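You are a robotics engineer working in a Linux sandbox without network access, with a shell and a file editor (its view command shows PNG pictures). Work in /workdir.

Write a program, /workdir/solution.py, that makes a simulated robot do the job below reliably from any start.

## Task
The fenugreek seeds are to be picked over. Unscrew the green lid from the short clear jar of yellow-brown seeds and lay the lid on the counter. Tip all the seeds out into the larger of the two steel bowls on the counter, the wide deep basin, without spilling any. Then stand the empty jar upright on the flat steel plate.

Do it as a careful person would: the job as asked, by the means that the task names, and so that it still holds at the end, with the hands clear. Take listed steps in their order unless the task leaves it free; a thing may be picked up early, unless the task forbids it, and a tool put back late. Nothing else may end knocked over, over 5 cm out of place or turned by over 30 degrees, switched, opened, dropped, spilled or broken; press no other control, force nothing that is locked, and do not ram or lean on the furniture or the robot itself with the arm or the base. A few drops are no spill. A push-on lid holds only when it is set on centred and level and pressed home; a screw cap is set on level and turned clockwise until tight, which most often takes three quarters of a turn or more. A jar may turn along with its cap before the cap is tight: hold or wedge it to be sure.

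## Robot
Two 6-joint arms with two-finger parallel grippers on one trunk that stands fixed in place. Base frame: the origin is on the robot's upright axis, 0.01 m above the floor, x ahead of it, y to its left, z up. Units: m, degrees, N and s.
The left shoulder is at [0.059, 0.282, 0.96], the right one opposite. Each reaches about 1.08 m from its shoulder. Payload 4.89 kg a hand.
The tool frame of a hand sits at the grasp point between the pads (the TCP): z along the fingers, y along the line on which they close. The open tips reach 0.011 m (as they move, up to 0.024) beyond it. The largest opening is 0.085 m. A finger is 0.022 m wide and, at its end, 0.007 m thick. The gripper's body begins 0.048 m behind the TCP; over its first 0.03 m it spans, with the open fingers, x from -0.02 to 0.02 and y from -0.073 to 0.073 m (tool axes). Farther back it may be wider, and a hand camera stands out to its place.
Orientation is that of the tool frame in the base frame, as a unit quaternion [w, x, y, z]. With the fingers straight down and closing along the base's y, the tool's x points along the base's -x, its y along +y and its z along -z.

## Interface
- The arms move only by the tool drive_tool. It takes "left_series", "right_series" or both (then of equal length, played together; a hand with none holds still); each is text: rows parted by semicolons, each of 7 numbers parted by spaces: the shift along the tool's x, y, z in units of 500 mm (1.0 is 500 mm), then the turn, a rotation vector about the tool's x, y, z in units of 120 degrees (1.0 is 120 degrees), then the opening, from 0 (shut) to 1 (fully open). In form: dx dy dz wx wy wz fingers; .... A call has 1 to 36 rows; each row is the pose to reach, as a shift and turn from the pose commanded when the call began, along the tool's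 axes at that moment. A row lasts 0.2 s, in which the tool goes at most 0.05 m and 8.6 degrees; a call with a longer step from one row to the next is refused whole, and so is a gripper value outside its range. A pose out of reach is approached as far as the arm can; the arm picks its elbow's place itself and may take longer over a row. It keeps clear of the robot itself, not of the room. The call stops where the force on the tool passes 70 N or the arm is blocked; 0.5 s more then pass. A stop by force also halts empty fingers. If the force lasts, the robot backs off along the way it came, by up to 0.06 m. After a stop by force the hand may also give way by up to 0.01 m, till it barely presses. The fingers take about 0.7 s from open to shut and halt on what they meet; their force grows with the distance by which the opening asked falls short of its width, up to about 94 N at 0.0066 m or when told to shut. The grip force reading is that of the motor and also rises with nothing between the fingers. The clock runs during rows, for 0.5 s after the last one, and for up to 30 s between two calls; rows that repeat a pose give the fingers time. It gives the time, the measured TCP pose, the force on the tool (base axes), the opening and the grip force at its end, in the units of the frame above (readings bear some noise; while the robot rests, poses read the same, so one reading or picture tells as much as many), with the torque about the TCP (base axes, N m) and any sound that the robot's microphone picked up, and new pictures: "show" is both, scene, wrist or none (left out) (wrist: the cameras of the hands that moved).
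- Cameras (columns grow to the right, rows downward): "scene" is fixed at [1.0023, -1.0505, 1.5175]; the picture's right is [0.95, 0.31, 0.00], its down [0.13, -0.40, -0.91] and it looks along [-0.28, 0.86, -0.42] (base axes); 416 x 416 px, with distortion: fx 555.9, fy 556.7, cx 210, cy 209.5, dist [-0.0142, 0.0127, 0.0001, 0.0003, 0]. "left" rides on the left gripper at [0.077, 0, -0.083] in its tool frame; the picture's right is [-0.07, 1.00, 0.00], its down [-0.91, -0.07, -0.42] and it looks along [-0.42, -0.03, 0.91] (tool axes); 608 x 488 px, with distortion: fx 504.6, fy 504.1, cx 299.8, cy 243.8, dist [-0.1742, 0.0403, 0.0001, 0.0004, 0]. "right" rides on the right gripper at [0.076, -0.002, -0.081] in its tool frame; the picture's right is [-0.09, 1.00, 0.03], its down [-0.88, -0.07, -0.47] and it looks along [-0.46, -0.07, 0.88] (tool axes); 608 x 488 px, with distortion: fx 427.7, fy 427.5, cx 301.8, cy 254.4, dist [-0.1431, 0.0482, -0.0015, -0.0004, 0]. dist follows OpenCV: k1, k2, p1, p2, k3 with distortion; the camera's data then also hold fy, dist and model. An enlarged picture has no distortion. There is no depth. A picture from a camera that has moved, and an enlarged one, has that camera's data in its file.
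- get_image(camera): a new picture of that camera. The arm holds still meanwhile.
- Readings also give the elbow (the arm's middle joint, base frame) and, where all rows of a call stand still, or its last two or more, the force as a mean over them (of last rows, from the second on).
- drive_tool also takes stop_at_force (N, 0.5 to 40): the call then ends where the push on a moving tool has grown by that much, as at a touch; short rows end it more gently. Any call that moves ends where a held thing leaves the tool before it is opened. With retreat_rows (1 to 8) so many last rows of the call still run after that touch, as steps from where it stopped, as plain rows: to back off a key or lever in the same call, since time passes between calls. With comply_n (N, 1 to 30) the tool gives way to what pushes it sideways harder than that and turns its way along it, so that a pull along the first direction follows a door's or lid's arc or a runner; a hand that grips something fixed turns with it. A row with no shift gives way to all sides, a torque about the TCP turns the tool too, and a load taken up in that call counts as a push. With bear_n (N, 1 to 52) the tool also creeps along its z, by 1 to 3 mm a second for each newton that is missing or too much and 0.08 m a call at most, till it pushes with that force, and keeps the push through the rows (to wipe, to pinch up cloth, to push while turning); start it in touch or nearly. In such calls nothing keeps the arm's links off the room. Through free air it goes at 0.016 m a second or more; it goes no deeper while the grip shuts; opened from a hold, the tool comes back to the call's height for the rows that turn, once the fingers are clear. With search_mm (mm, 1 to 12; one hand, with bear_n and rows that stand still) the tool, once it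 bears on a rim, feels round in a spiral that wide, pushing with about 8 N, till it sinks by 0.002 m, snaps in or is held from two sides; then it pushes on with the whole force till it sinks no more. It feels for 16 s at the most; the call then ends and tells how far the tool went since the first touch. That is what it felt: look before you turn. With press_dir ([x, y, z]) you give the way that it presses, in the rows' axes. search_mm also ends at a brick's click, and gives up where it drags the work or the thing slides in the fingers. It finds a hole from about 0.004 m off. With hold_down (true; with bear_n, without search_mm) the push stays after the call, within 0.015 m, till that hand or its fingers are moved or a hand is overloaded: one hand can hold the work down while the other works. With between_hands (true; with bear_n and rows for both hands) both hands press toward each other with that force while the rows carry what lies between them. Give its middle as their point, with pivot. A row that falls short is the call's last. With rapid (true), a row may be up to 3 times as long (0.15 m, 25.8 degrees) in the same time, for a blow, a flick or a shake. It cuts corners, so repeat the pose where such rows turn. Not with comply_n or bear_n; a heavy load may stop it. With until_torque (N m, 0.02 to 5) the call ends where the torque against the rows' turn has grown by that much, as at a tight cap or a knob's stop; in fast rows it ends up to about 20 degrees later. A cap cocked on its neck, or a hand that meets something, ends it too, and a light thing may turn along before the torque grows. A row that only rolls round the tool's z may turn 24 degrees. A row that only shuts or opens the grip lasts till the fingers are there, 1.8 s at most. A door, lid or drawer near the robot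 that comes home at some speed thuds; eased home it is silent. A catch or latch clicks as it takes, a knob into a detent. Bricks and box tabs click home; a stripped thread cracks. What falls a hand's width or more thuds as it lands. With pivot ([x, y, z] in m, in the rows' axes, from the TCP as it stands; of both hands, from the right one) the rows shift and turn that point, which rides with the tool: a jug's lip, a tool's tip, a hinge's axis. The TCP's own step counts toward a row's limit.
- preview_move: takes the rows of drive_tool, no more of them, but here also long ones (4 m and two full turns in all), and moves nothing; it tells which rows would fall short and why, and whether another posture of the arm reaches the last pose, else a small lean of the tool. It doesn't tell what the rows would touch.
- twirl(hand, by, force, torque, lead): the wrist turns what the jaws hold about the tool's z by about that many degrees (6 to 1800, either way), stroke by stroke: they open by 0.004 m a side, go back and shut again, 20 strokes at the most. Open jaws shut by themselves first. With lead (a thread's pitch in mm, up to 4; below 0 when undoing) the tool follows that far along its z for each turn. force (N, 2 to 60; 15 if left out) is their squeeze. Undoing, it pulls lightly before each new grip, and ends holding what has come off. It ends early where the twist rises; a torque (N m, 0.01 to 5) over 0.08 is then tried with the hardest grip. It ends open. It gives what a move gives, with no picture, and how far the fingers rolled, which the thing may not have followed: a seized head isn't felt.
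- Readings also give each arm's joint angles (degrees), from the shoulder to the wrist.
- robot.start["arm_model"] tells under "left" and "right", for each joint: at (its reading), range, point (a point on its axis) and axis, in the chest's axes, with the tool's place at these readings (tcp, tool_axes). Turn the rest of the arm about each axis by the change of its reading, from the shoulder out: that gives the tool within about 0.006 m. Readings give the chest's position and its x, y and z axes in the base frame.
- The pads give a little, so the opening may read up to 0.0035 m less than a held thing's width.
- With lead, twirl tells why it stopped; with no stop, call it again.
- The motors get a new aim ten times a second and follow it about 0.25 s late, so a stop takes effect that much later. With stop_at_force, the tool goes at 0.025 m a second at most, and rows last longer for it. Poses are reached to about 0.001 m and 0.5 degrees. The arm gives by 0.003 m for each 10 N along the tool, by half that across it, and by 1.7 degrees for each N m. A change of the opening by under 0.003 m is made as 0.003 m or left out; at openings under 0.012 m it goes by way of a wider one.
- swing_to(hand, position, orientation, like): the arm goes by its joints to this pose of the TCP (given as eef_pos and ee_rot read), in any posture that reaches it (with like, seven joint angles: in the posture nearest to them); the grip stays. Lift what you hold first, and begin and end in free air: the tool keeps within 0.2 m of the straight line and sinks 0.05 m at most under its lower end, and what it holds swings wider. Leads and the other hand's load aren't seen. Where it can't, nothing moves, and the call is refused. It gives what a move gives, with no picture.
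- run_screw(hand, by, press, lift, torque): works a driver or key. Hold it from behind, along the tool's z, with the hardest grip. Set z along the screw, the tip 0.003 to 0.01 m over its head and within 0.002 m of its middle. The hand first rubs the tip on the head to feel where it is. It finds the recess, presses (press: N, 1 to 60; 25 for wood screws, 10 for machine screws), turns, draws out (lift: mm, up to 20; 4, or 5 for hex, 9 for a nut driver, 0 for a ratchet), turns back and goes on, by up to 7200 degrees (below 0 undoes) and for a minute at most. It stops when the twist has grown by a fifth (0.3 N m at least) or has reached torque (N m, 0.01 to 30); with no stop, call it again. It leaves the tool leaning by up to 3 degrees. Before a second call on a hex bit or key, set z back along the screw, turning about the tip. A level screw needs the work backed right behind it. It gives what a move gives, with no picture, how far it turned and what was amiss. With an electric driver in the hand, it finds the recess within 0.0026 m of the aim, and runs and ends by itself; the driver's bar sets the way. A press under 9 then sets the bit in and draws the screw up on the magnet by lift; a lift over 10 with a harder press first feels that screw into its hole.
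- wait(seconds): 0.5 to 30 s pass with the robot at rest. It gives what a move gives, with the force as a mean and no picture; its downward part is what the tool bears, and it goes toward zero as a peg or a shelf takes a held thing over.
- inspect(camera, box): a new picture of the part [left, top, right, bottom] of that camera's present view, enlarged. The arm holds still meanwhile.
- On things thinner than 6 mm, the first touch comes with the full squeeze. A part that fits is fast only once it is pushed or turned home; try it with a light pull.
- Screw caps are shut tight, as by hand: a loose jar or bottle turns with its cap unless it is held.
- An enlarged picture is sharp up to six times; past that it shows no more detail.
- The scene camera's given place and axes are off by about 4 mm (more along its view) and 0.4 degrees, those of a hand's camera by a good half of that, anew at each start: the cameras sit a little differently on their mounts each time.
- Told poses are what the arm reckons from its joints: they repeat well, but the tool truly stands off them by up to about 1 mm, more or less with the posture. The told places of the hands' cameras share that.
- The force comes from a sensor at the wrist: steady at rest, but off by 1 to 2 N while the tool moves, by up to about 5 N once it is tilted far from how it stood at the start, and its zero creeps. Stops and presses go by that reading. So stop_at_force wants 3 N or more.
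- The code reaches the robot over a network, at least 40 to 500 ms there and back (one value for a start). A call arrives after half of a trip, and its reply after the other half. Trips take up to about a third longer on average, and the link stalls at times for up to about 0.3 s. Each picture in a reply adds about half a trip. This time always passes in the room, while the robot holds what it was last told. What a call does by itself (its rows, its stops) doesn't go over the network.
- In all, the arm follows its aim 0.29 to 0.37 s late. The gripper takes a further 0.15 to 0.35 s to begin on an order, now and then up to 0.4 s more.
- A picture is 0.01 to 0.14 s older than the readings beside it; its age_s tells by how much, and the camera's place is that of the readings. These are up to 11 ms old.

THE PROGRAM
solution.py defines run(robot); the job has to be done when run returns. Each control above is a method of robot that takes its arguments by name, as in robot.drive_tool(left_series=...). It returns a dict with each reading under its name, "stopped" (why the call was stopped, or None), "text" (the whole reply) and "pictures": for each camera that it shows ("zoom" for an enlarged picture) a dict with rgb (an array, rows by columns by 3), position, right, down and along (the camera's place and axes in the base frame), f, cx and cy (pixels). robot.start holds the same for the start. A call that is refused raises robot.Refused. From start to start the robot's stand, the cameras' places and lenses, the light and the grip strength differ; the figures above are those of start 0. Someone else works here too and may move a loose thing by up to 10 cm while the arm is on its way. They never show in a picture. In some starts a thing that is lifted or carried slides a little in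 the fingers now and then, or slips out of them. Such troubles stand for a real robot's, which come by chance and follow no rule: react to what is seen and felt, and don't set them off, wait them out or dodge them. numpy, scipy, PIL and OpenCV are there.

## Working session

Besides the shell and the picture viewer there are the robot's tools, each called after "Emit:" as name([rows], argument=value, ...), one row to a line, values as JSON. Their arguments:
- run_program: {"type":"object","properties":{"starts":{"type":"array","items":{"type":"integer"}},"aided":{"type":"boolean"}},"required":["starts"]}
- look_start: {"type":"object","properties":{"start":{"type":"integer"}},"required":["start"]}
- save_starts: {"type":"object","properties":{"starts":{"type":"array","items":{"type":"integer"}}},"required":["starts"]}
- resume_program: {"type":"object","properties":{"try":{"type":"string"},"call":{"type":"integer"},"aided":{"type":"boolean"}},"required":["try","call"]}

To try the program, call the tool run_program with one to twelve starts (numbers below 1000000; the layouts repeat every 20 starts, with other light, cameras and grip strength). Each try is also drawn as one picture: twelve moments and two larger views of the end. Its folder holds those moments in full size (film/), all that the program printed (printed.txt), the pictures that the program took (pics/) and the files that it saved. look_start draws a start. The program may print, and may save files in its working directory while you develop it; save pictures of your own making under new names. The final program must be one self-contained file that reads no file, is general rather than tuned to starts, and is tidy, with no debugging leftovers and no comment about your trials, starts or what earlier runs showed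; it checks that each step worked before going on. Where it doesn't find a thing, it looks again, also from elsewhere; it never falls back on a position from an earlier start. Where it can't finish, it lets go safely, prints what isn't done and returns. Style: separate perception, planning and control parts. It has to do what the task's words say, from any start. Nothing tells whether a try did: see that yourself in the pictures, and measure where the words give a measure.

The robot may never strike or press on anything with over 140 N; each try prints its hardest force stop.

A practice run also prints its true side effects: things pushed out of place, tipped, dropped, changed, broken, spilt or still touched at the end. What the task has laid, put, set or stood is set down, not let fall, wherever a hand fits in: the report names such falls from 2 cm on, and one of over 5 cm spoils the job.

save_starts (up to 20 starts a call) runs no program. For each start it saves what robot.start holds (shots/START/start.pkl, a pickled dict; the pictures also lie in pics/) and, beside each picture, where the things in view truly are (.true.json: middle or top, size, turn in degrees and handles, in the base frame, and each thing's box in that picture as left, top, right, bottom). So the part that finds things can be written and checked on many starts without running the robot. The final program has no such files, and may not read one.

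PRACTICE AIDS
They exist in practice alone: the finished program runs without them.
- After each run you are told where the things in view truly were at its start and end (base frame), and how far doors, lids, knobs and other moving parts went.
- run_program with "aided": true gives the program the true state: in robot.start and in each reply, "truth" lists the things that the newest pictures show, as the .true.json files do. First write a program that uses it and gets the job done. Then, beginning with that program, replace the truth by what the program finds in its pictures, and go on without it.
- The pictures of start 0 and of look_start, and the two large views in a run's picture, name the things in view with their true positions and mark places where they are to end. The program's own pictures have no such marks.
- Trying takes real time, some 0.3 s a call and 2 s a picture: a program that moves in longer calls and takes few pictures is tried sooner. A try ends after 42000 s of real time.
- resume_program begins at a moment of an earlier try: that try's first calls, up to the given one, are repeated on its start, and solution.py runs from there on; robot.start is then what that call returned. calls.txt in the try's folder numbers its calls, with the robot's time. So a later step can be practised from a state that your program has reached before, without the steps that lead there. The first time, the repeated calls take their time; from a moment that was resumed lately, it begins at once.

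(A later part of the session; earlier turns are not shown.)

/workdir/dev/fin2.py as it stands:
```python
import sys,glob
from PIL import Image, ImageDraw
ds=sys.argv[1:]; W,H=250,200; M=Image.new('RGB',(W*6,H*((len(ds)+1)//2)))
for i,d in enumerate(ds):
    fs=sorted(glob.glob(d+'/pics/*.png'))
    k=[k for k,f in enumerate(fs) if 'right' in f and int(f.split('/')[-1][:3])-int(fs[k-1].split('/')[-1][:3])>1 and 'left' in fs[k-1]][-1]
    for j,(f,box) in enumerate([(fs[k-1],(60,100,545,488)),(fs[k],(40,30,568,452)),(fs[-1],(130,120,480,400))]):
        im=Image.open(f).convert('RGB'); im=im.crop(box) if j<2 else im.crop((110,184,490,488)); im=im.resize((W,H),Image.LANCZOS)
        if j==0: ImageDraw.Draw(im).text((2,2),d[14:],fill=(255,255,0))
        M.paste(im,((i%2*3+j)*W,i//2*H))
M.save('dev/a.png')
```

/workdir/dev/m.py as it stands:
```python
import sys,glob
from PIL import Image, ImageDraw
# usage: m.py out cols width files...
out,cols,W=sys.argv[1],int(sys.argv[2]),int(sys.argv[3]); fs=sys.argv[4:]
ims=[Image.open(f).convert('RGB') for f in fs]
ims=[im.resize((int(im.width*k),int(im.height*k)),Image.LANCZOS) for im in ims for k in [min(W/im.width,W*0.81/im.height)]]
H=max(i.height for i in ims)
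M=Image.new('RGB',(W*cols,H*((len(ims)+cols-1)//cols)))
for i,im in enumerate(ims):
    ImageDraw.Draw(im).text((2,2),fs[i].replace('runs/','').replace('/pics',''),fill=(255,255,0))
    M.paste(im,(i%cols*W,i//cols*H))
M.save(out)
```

View /workdir/dev/a.png

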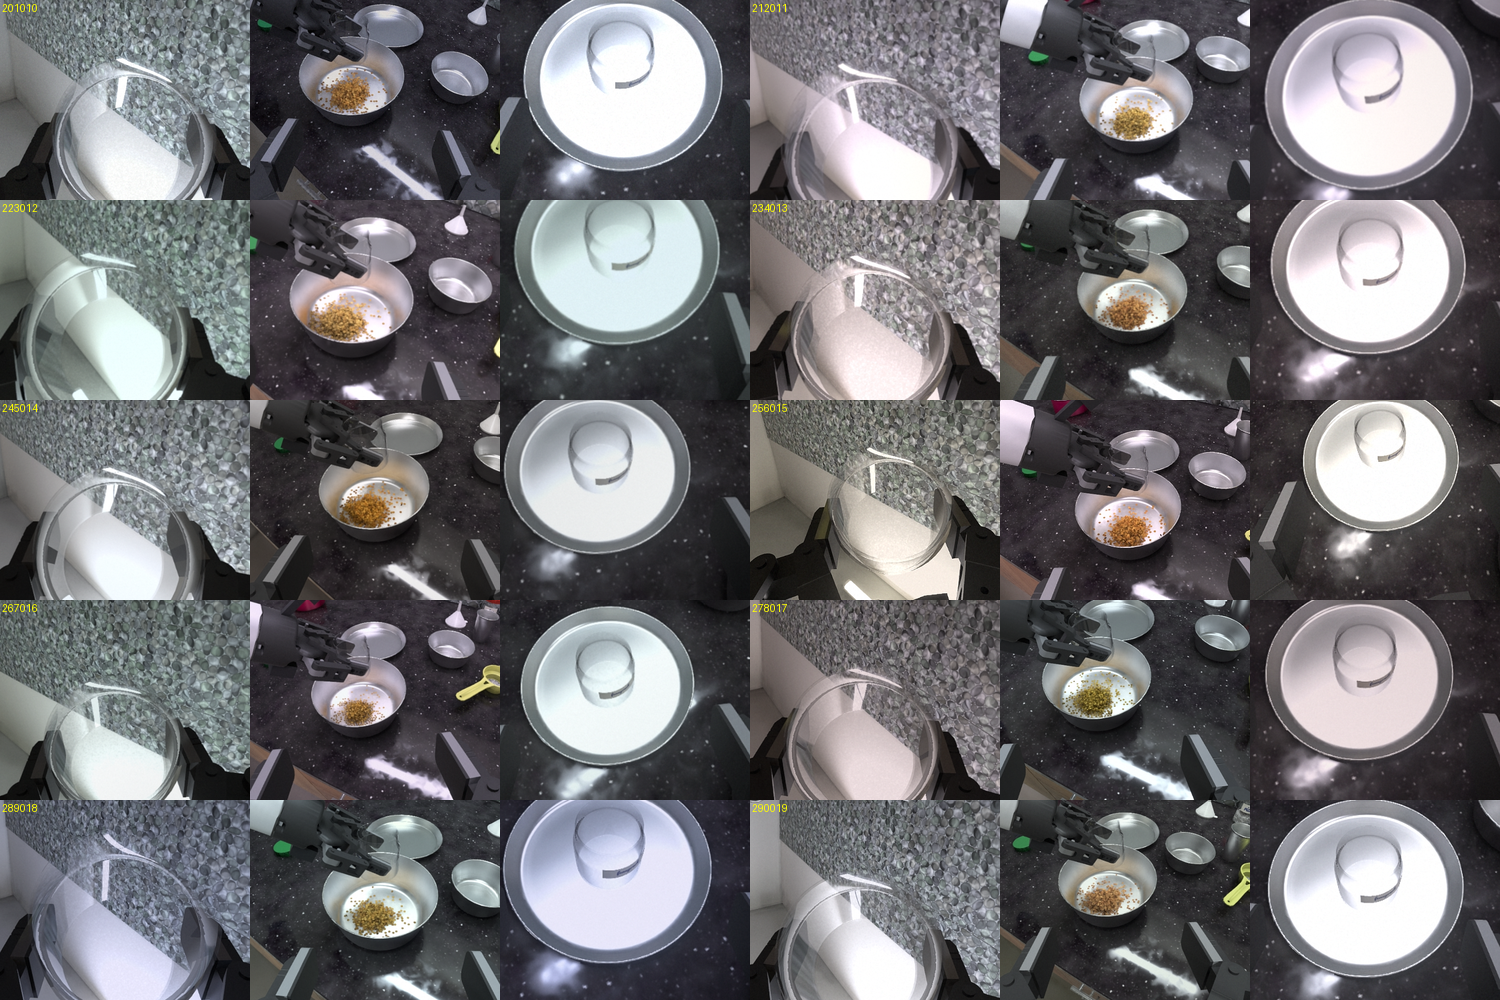

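```bash
cd /workdir && d=runs/024_start234013/pics; python dev/m.py dev/a.png 3 420 $d/101_left.png $d/111_left.png $d/117_left.png $d/120_left.png $d/124_left.png $d/132_left.png
```

```text
(no output)
```

View /workdir/dev/a.png

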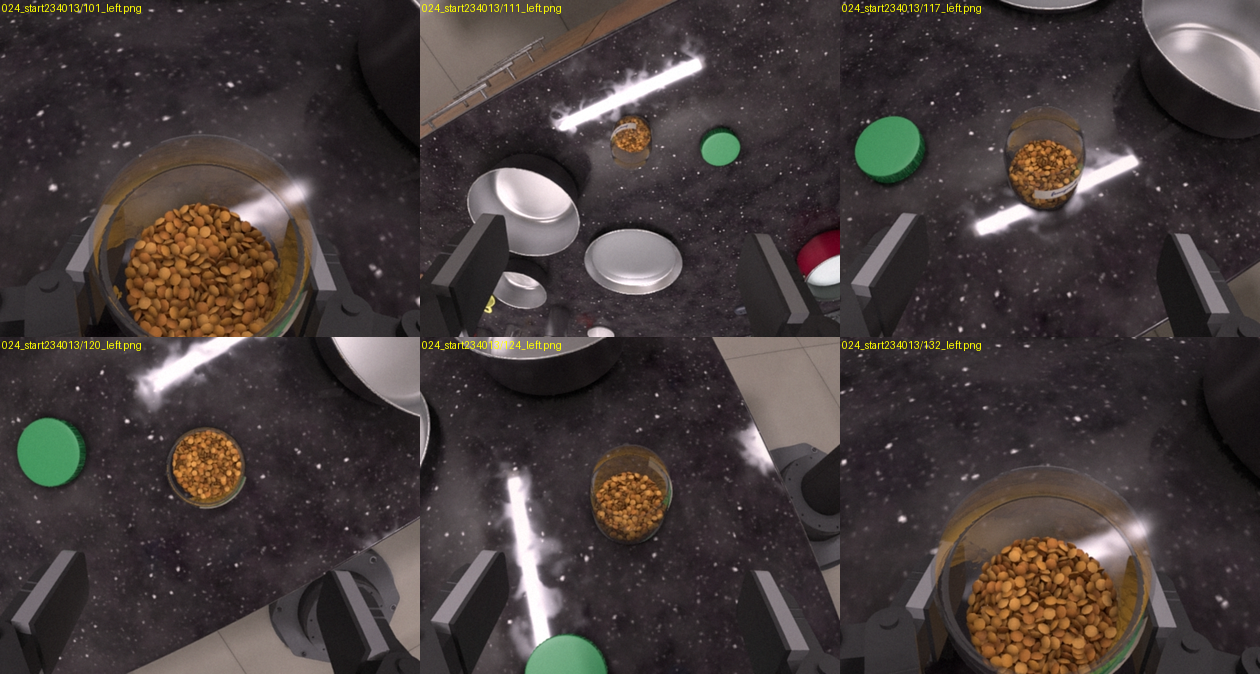

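Emit:
run_program(starts=[301000,312001,323002,334003,345004,356005,367006,378007,389008,390009])

```text
start 301000: the program ran to its end; ended at 203 s after 101 calls; force stops 0; side effects: none; picture: runs/025_start301000/film.png
truly, at the start (base frame, m): fenugreek jar middle [0.65, 0.099, 0.862], turned -89.0 degrees; steel basin middle [0.68, -0.11, 0.865], turned -89.0 degrees; steel plate middle [0.917, -0.023, 0.837], turned -89.0 degrees
truly, at the end (base frame, m): fenugreek jar middle [0.919, -0.024, 0.866], turned -92.0 degrees; steel basin middle [0.68, -0.11, 0.865], turned -89.0 degrees; steel plate middle [0.917, -0.023, 0.837], turned -89.0 degrees; jar lid middle [0.718, 0.228, 0.835], turned -161.0 degrees; steel bowl middle [0.92, -0.263, 0.853], turned -59.0 degrees; top drawer unit drawer middle [0.721, -0.219, 0.708], slid to 0.0 (shut 0.0, open 0.452); saucepan middle [1.076, 0.287, 0.868], turned -89.0 degrees
truly, parts that move: top drawer unit drawer slides from 0 (shut) to 452 (open) mm: 0 at the start, 0 to 0 on the way, 0 at the end; kitchen scale tare button slides from 0 (shut) to 2 (open) mm: -0 at the start, -0 to -0 on the way, -0 at the end; second drawer unit drawer slides from 0 (shut) to 452 (open) mm: 0 at the start, 0 to 0 on the way, 0 at the end; right pot cupboard door turns from 0 (shut) to 94 (open) degrees: 0 at the start, 0 to 0 on the way, 0 at the end
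Done: getting the lid off the jar and onto the counter.
Done: tipping the seeds into the basin.
Done: standing the jar on the plate.

start 312001: the program ran to its end; ended at 195 s after 101 calls; force stops 0; side effects: none; picture: runs/025_start312001/film.png
truly, at the start (base frame, m): fenugreek jar middle [0.683, 0.078, 0.885], turned -93.0 degrees; steel basin middle [0.701, -0.136, 0.888], turned -93.0 degrees; steel plate middle [0.948, -0.061, 0.86], turned -93.0 degrees
truly, at the end (base frame, m): fenugreek jar middle [0.941, -0.061, 0.889], turned -98.0 degrees; steel basin middle [0.701, -0.136, 0.888], turned -93.0 degrees; steel plate middle [0.948, -0.061, 0.86], turned -93.0 degrees; jar lid middle [0.75, 0.206, 0.858], turned -164.0 degrees; steel bowl middle [0.934, -0.254, 0.876], turned -101.0 degrees; top drawer unit drawer middle [0.736, -0.25, 0.729], slid to 0.0 (shut 0.0, open 0.46); saucepan middle [1.128, 0.244, 0.891], turned -93.0 degrees; strainer middle [0.864, -0.42, 0.87], turned -143.0 degrees
truly, parts that move: top drawer unit drawer slides from 0 (shut) to 460 (open) mm: 0 at the start, 0 to 0 on the way, 0 at the end; kitchen scale tare button slides from 0 (shut) to 2 (open) mm: -0 at the start, -0 to -0 on the way, -0 at the end; second drawer unit drawer slides from 0 (shut) to 460 (open) mm: 0 at the start, 0 to 0 on the way, 0 at the end
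Done: getting the lid off the jar and onto the counter.
Done: tipping the seeds into the basin.
Done: standing the jar on the plate.

start 323002: the program ran to its end; ended at 196 s after 102 calls; force stops 0; side effects: none; picture: runs/025_start323002/film.png
truly, at the start (base frame, m): fenugreek jar middle [0.623, 0.147, 0.949], turned -85.0 degrees; steel basin middle [0.672, -0.076, 0.953], turned -85.0 degrees; steel plate middle [0.921, 0.037, 0.922], turned -85.0 degrees; jar lid middle [0.623, 0.147, 0.981], turned -85.0 degrees
truly, at the end (base frame, m): fenugreek jar middle [0.92, 0.042, 0.954], turned -86.0 degrees; steel basin middle [0.672, -0.076, 0.953], turned -85.0 degrees; steel plate middle [0.921, 0.037, 0.922], turned -85.0 degrees; jar lid middle [0.688, 0.275, 0.921], turned -172.0 degrees; steel bowl middle [0.878, -0.194, 0.939], turned -35.0 degrees; top drawer unit drawer middle [0.724, -0.19, 0.783], slid to 0.0 (shut 0.0, open 0.489); steel tumbler middle [1.088, -0.226, 0.961], turned -101.0 degrees
truly, parts that move: top drawer unit drawer slides from 0 (shut) to 489 (open) mm: 0 at the start, 0 to 0 on the way, 0 at the end; second drawer unit drawer slides from 0 (shut) to 489 (open) mm: 0 at the start, 0 to 0 on the way, 0 at the end
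Done: getting the lid off the jar and onto the counter.
Done: tipping the seeds into the basin.
Done: standing the jar on the plate.

start 334003: the program ran to its end; ended at 205 s after 101 calls; force stops 0; side effects: none; picture: runs/025_start334003/film.png
truly, at the start (base frame, m): fenugreek jar middle [0.729, 0.035, 0.842], turned -96.0 degrees; steel basin middle [0.736, -0.171, 0.845], turned -96.0 degrees; steel plate middle [0.975, -0.111, 0.818], turned -96.0 degrees; jar lid middle [0.729, 0.035, 0.871], turned -96.0 degrees
truly, at the end (base frame, m): fenugreek jar middle [0.965, -0.102, 0.846], turned -93.0 degrees; steel basin middle [0.736, -0.171, 0.845], turned -96.0 degrees; steel plate middle [0.975, -0.111, 0.818], turned -96.0 degrees; jar lid middle [0.797, 0.162, 0.816], turned -150.0 degrees; steel bowl middle [0.905, -0.35, 0.833], turned -59.0 degrees; top drawer unit drawer middle [0.764, -0.281, 0.693], slid to 0.0 (shut 0.0, open 0.44); steel tumbler middle [1.055, -0.377, 0.853], turned -141.0 degrees; saucepan middle [1.162, 0.172, 0.848], turned -96.0 degrees
truly, parts that move: top drawer unit drawer slides from 0 (shut) to 440 (open) mm: 0 at the start, 0 to 0 on the way, 0 at the end; kitchen scale tare button slides from 0 (shut) to 2 (open) mm: -0 at the start, -0 to -0 on the way, -0 at the end; right pot cupboard door turns from 0 (shut) to 94 (open) degrees: 0 at the start, 0 to 0 on the way, 0 at the end; second drawer unit drawer slides from 0 (shut) to 440 (open) mm: 0 at the start, 0 to 0 on the way, 0 at the end
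Done: getting the lid off the jar and onto the counter.
Done: tipping the seeds into the basin.
Done: standing the jar on the plate.

start 345004: the program ran to its end; ended at 195 s after 101 calls; force stops 0; side effects: none; picture: runs/025_start345004/film.png
truly, at the start (base frame, m): fenugreek jar middle [0.676, 0.099, 0.881], turned -91.0 degrees; steel basin middle [0.7, -0.113, 0.884], turned -91.0 degrees; steel plate middle [0.942, -0.032, 0.856], turned -91.0 degrees; jar lid middle [0.676, 0.099, 0.911], turned -91.0 degrees
truly, at the end (base frame, m): fenugreek jar middle [0.939, -0.032, 0.885], turned -95.0 degrees; steel basin middle [0.7, -0.113, 0.884], turned -91.0 degrees; steel plate middle [0.942, -0.032, 0.856], turned -91.0 degrees; jar lid middle [0.744, 0.228, 0.854], turned -163.0 degrees; steel bowl middle [0.873, -0.271, 0.872], turned -56.0 degrees; top drawer unit drawer middle [0.738, -0.224, 0.727], slid to 0.0 (shut 0.0, open 0.455); saucepan middle [1.112, 0.275, 0.887], turned -91.0 degrees; steel tumbler middle [1.066, -0.303, 0.892], turned -84.0 degrees
truly, parts that move: top drawer unit drawer slides from 0 (shut) to 455 (open) mm: 0 at the start, 0 to 0 on the way, 0 at the end; kitchen scale tare button slides from 0 (shut) to 2 (open) mm: -0 at the start, -0 to -0 on the way, -0 at the end; second drawer unit drawer slides from 0 (shut) to 455 (open) mm: 0 at the start, 0 to 0 on the way, 0 at the end; right pot cupboard door turns from 0 (shut) to 94 (open) degrees: 0 at the start, 0 to 0 on the way, 0 at the end
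Done: getting the lid off the jar and onto the counter.
Done: tipping the seeds into the basin.
Done: standing the jar on the plate.

start 356005: the program ran to its end; ended at 225 s after 107 calls; force stops 0; side effects: none; picture: runs/025_start356005/film.png
truly, at the start (base frame, m): fenugreek jar middle [0.696, 0.164, 0.99], turned -85.0 degrees; steel basin middle [0.748, -0.07, 0.993], turned -85.0 degrees; steel plate middle [1.009, 0.049, 0.961], turned -85.0 degrees; jar lid middle [0.696, 0.164, 1.023], turned -85.0 degrees
truly, at the end (base frame, m): fenugreek jar middle [1.002, 0.052, 0.994], turned -88.0 degrees; steel basin middle [0.748, -0.07, 0.993], turned -85.0 degrees; steel plate middle [1.009, 0.049, 0.961], turned -85.0 degrees; jar lid middle [0.762, 0.29, 0.959], turned -115.0 degrees; steel bowl middle [0.971, -0.193, 0.979], turned -74.0 degrees; steel tumbler middle [1.134, -0.236, 1.002], turned -46.0 degrees
truly, parts that move: top drawer unit drawer slides from 0 (shut) to 513 (open) mm: 0 at the start, 0 to 0 on the way, 0 at the end
Done: getting the lid off the jar and onto the counter.
Done: tipping the seeds into the basin.
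Done: standing the jar on the plate.

start 367006: the program ran to its end; ended at 243 s after 103 calls; force stops 0; side effects: none; picture: runs/025_start367006/film.png
truly, at the start (base frame, m): fenugreek jar middle [0.703, 0.03, 0.989], turned -95.0 degrees; steel basin middle [0.714, -0.21, 0.993], turned -95.0 degrees; steel plate middle [0.991, -0.137, 0.961], turned -95.0 degrees; jar lid middle [0.703, 0.03, 1.023], turned -95.0 degrees
truly, at the end (base frame, m): fenugreek jar middle [0.979, -0.133, 0.994], turned -98.0 degrees; steel basin middle [0.714, -0.21, 0.993], turned -95.0 degrees; steel plate middle [0.991, -0.137, 0.961], turned -95.0 degrees; jar lid middle [0.771, 0.161, 0.959], turned -151.0 degrees; steel bowl middle [0.884, -0.358, 0.979], turned -112.0 degrees
truly, parts that move: top drawer unit drawer slides from 0 (shut) to 512 (open) mm: 0 at the start, 0 to 0 on the way, 0 at the end; kitchen scale tare button slides from 0 (shut) to 2 (open) mm: -0 at the start, -0 to -0 on the way, -0 at the end
Done: getting the lid off the jar and onto the counter.
Done: tipping the seeds into the basin.
Done: standing the jar on the plate.

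start 378007: the program ran to its end; ended at 208 s after 108 calls; force stops 0; side effects: none; picture: runs/025_start378007/film.png
truly, at the start (base frame, m): fenugreek jar middle [0.648, 0.169, 0.898], turned -86.0 degrees; steel basin middle [0.693, -0.043, 0.902], turned -86.0 degrees; steel plate middle [0.93, 0.062, 0.873], turned -86.0 degrees; jar lid middle [0.648, 0.169, 0.929], turned -86.0 degrees
truly, at the end (base frame, m): fenugreek jar middle [0.917, 0.065, 0.902], turned -85.0 degrees; steel basin middle [0.693, -0.043, 0.902], turned -86.0 degrees; steel plate middle [0.93, 0.062, 0.873], turned -86.0 degrees; jar lid middle [0.715, 0.299, 0.871], turned -116.0 degrees; steel bowl middle [0.944, -0.184, 0.889], turned -67.0 degrees; top drawer unit drawer middle [0.742, -0.152, 0.741], slid to 0.0 (shut 0.0, open 0.463); saucepan middle [1.073, 0.389, 0.904], turned -86.0 degrees; funnel middle [1.18, -0.091, 0.907], turned -33.0 degrees
truly, parts that move: top drawer unit drawer slides from 0 (shut) to 463 (open) mm: 0 at the start, 0 to 0 on the way, 0 at the end; kitchen scale tare button slides from 0 (shut) to 2 (open) mm: -0 at the start, -0 to -0 on the way, -0 at the end; second drawer unit drawer slides from 0 (shut) to 463 (open) mm: 0 at the start, 0 to 0 on the way, 0 at the end
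Done: getting the lid off the jar and onto the counter.
Done: tipping the seeds into the basin.
Done: standing the jar on the plate.

start 389008: the program ran to its end; ended at 211 s after 101 calls; force stops 0; side effects: none; picture: runs/025_start389008/film.png
truly, at the start (base frame, m): fenugreek jar middle [0.703, 0.117, 0.848], turned -88.0 degrees; steel basin middle [0.74, -0.087, 0.851], turned -88.0 degrees; steel plate middle [0.97, 0.007, 0.823], turned -88.0 degrees; jar lid middle [0.703, 0.117, 0.877], turned -88.0 degrees
truly, at the end (base frame, m): fenugreek jar middle [0.971, 0.008, 0.852], turned -90.0 degrees; steel basin middle [0.74, -0.087, 0.851], turned -88.0 degrees; steel plate middle [0.97, 0.007, 0.823], turned -88.0 degrees; jar lid middle [0.769, 0.242, 0.822], turned -166.0 degrees; steel bowl middle [0.931, -0.241, 0.839], turned -115.0 degrees; saucepan middle [1.115, 0.316, 0.854], turned -88.0 degrees; top drawer unit drawer middle [0.783, -0.193, 0.697], slid to 0.0 (shut 0.0, open 0.444); steel tumbler middle [1.057, -0.273, 0.859], turned -31.0 degrees
truly, parts that move: top drawer unit drawer slides from 0 (shut) to 444 (open) mm: 0 at the start, 0 to 0 on the way, 0 at the end; kitchen scale tare button slides from 0 (shut) to 2 (open) mm: -0 at the start, -0 to -0 on the way, -0 at the end; right pot cupboard door turns from 0 (shut) to 94 (open) degrees: 0 at the start, 0 to 0 on the way, 0 at the end; second drawer unit drawer slides from 0 (shut) to 444 (open) mm: 0 at the start, 0 to 0 on the way, 0 at the end
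Done: getting the lid off the jar and onto the counter.
Done: tipping the seeds into the basin.
Done: standing the jar on the plate.

start 390009: the program ran to its end; ended at 222 s after 102 calls; force stops 0; side effects: none; picture: runs/025_start390009/film.png
truly, at the start (base frame, m): fenugreek jar middle [0.646, 0.086, 0.954], turned -88.0 degrees; steel basin middle [0.685, -0.14, 0.958], turned -88.0 degrees; steel plate middle [0.941, -0.038, 0.927], turned -88.0 degrees; jar lid middle [0.646, 0.086, 0.986], turned -88.0 degrees
truly, at the end (base frame, m): fenugreek jar middle [0.938, -0.036, 0.958], turned -90.0 degrees; steel basin middle [0.685, -0.14, 0.958], turned -88.0 degrees; steel plate middle [0.941, -0.038, 0.927], turned -88.0 degrees; jar lid middle [0.72, 0.212, 0.925], turned -153.0 degrees; steel bowl middle [0.955, -0.263, 0.944], turned -50.0 degrees; saucepan middle [1.105, 0.303, 0.961], turned -88.0 degrees; top drawer unit drawer middle [0.733, -0.258, 0.787], slid to 0.0 (shut 0.0, open 0.492)
truly, parts that move: top drawer unit drawer slides from 0 (shut) to 492 (open) mm: 0 at the start, 0 to 0 on the way, 0 at the end; second drawer unit drawer slides from 0 (shut) to 492 (open) mm: 0 at the start, 0 to 0 on the way, 0 at the end
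Done: getting the lid off the jar and onto the counter.
Done: tipping the seeds into the basin.
Done: standing the jar on the plate.
```

```bash
cd /workdir && python dev/fin2.py runs/025_*; cmp solution.py runs/025_start390009/solution.py && cmp solution.py runs/024_start201010/solution.py && echo same; for d in runs/025_*; do echo $d $(ls $d/pics/*.png | wc -l) $(grep -c . $d/printed.txt); done; grep -n -i "truth\|pickle\|open(\|debug\|trial\|todo" solution.py
```

```text
same
runs/025_start301000 24 3
runs/025_start312001 24 3
runs/025_start323002 24 3
runs/025_start334003 24 3
runs/025_start345004 24 3
runs/025_start356005 23 3
runs/025_start367006 24 3
runs/025_start378007 24 3
runs/025_start389008 24 3
runs/025_start390009 23 3
```

View /workdir/dev/a.png

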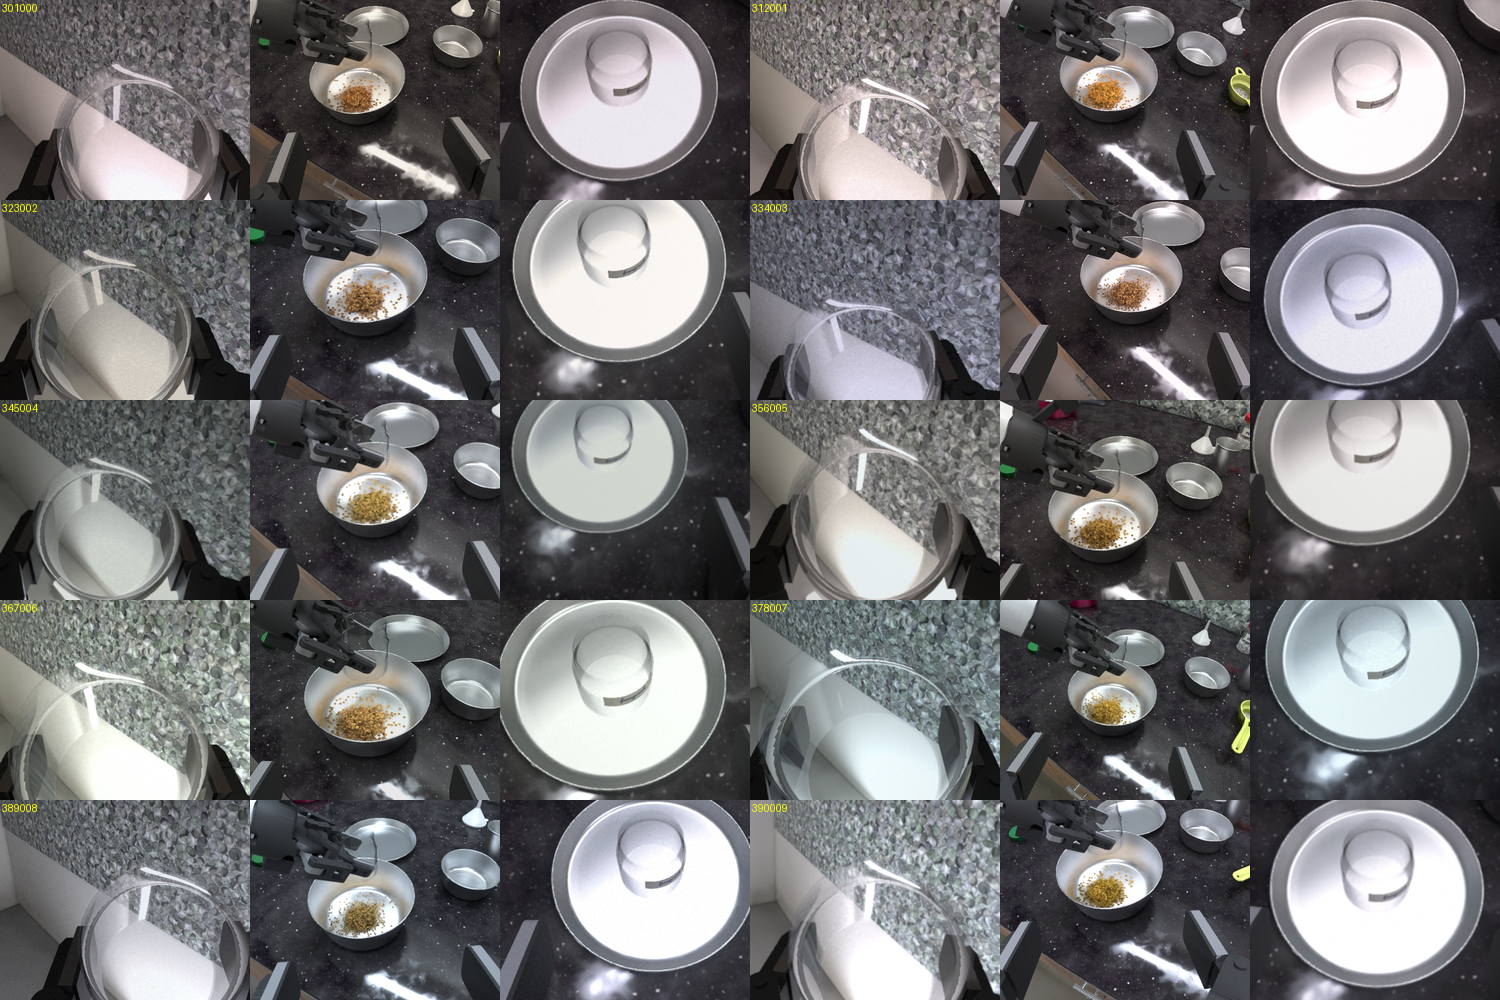

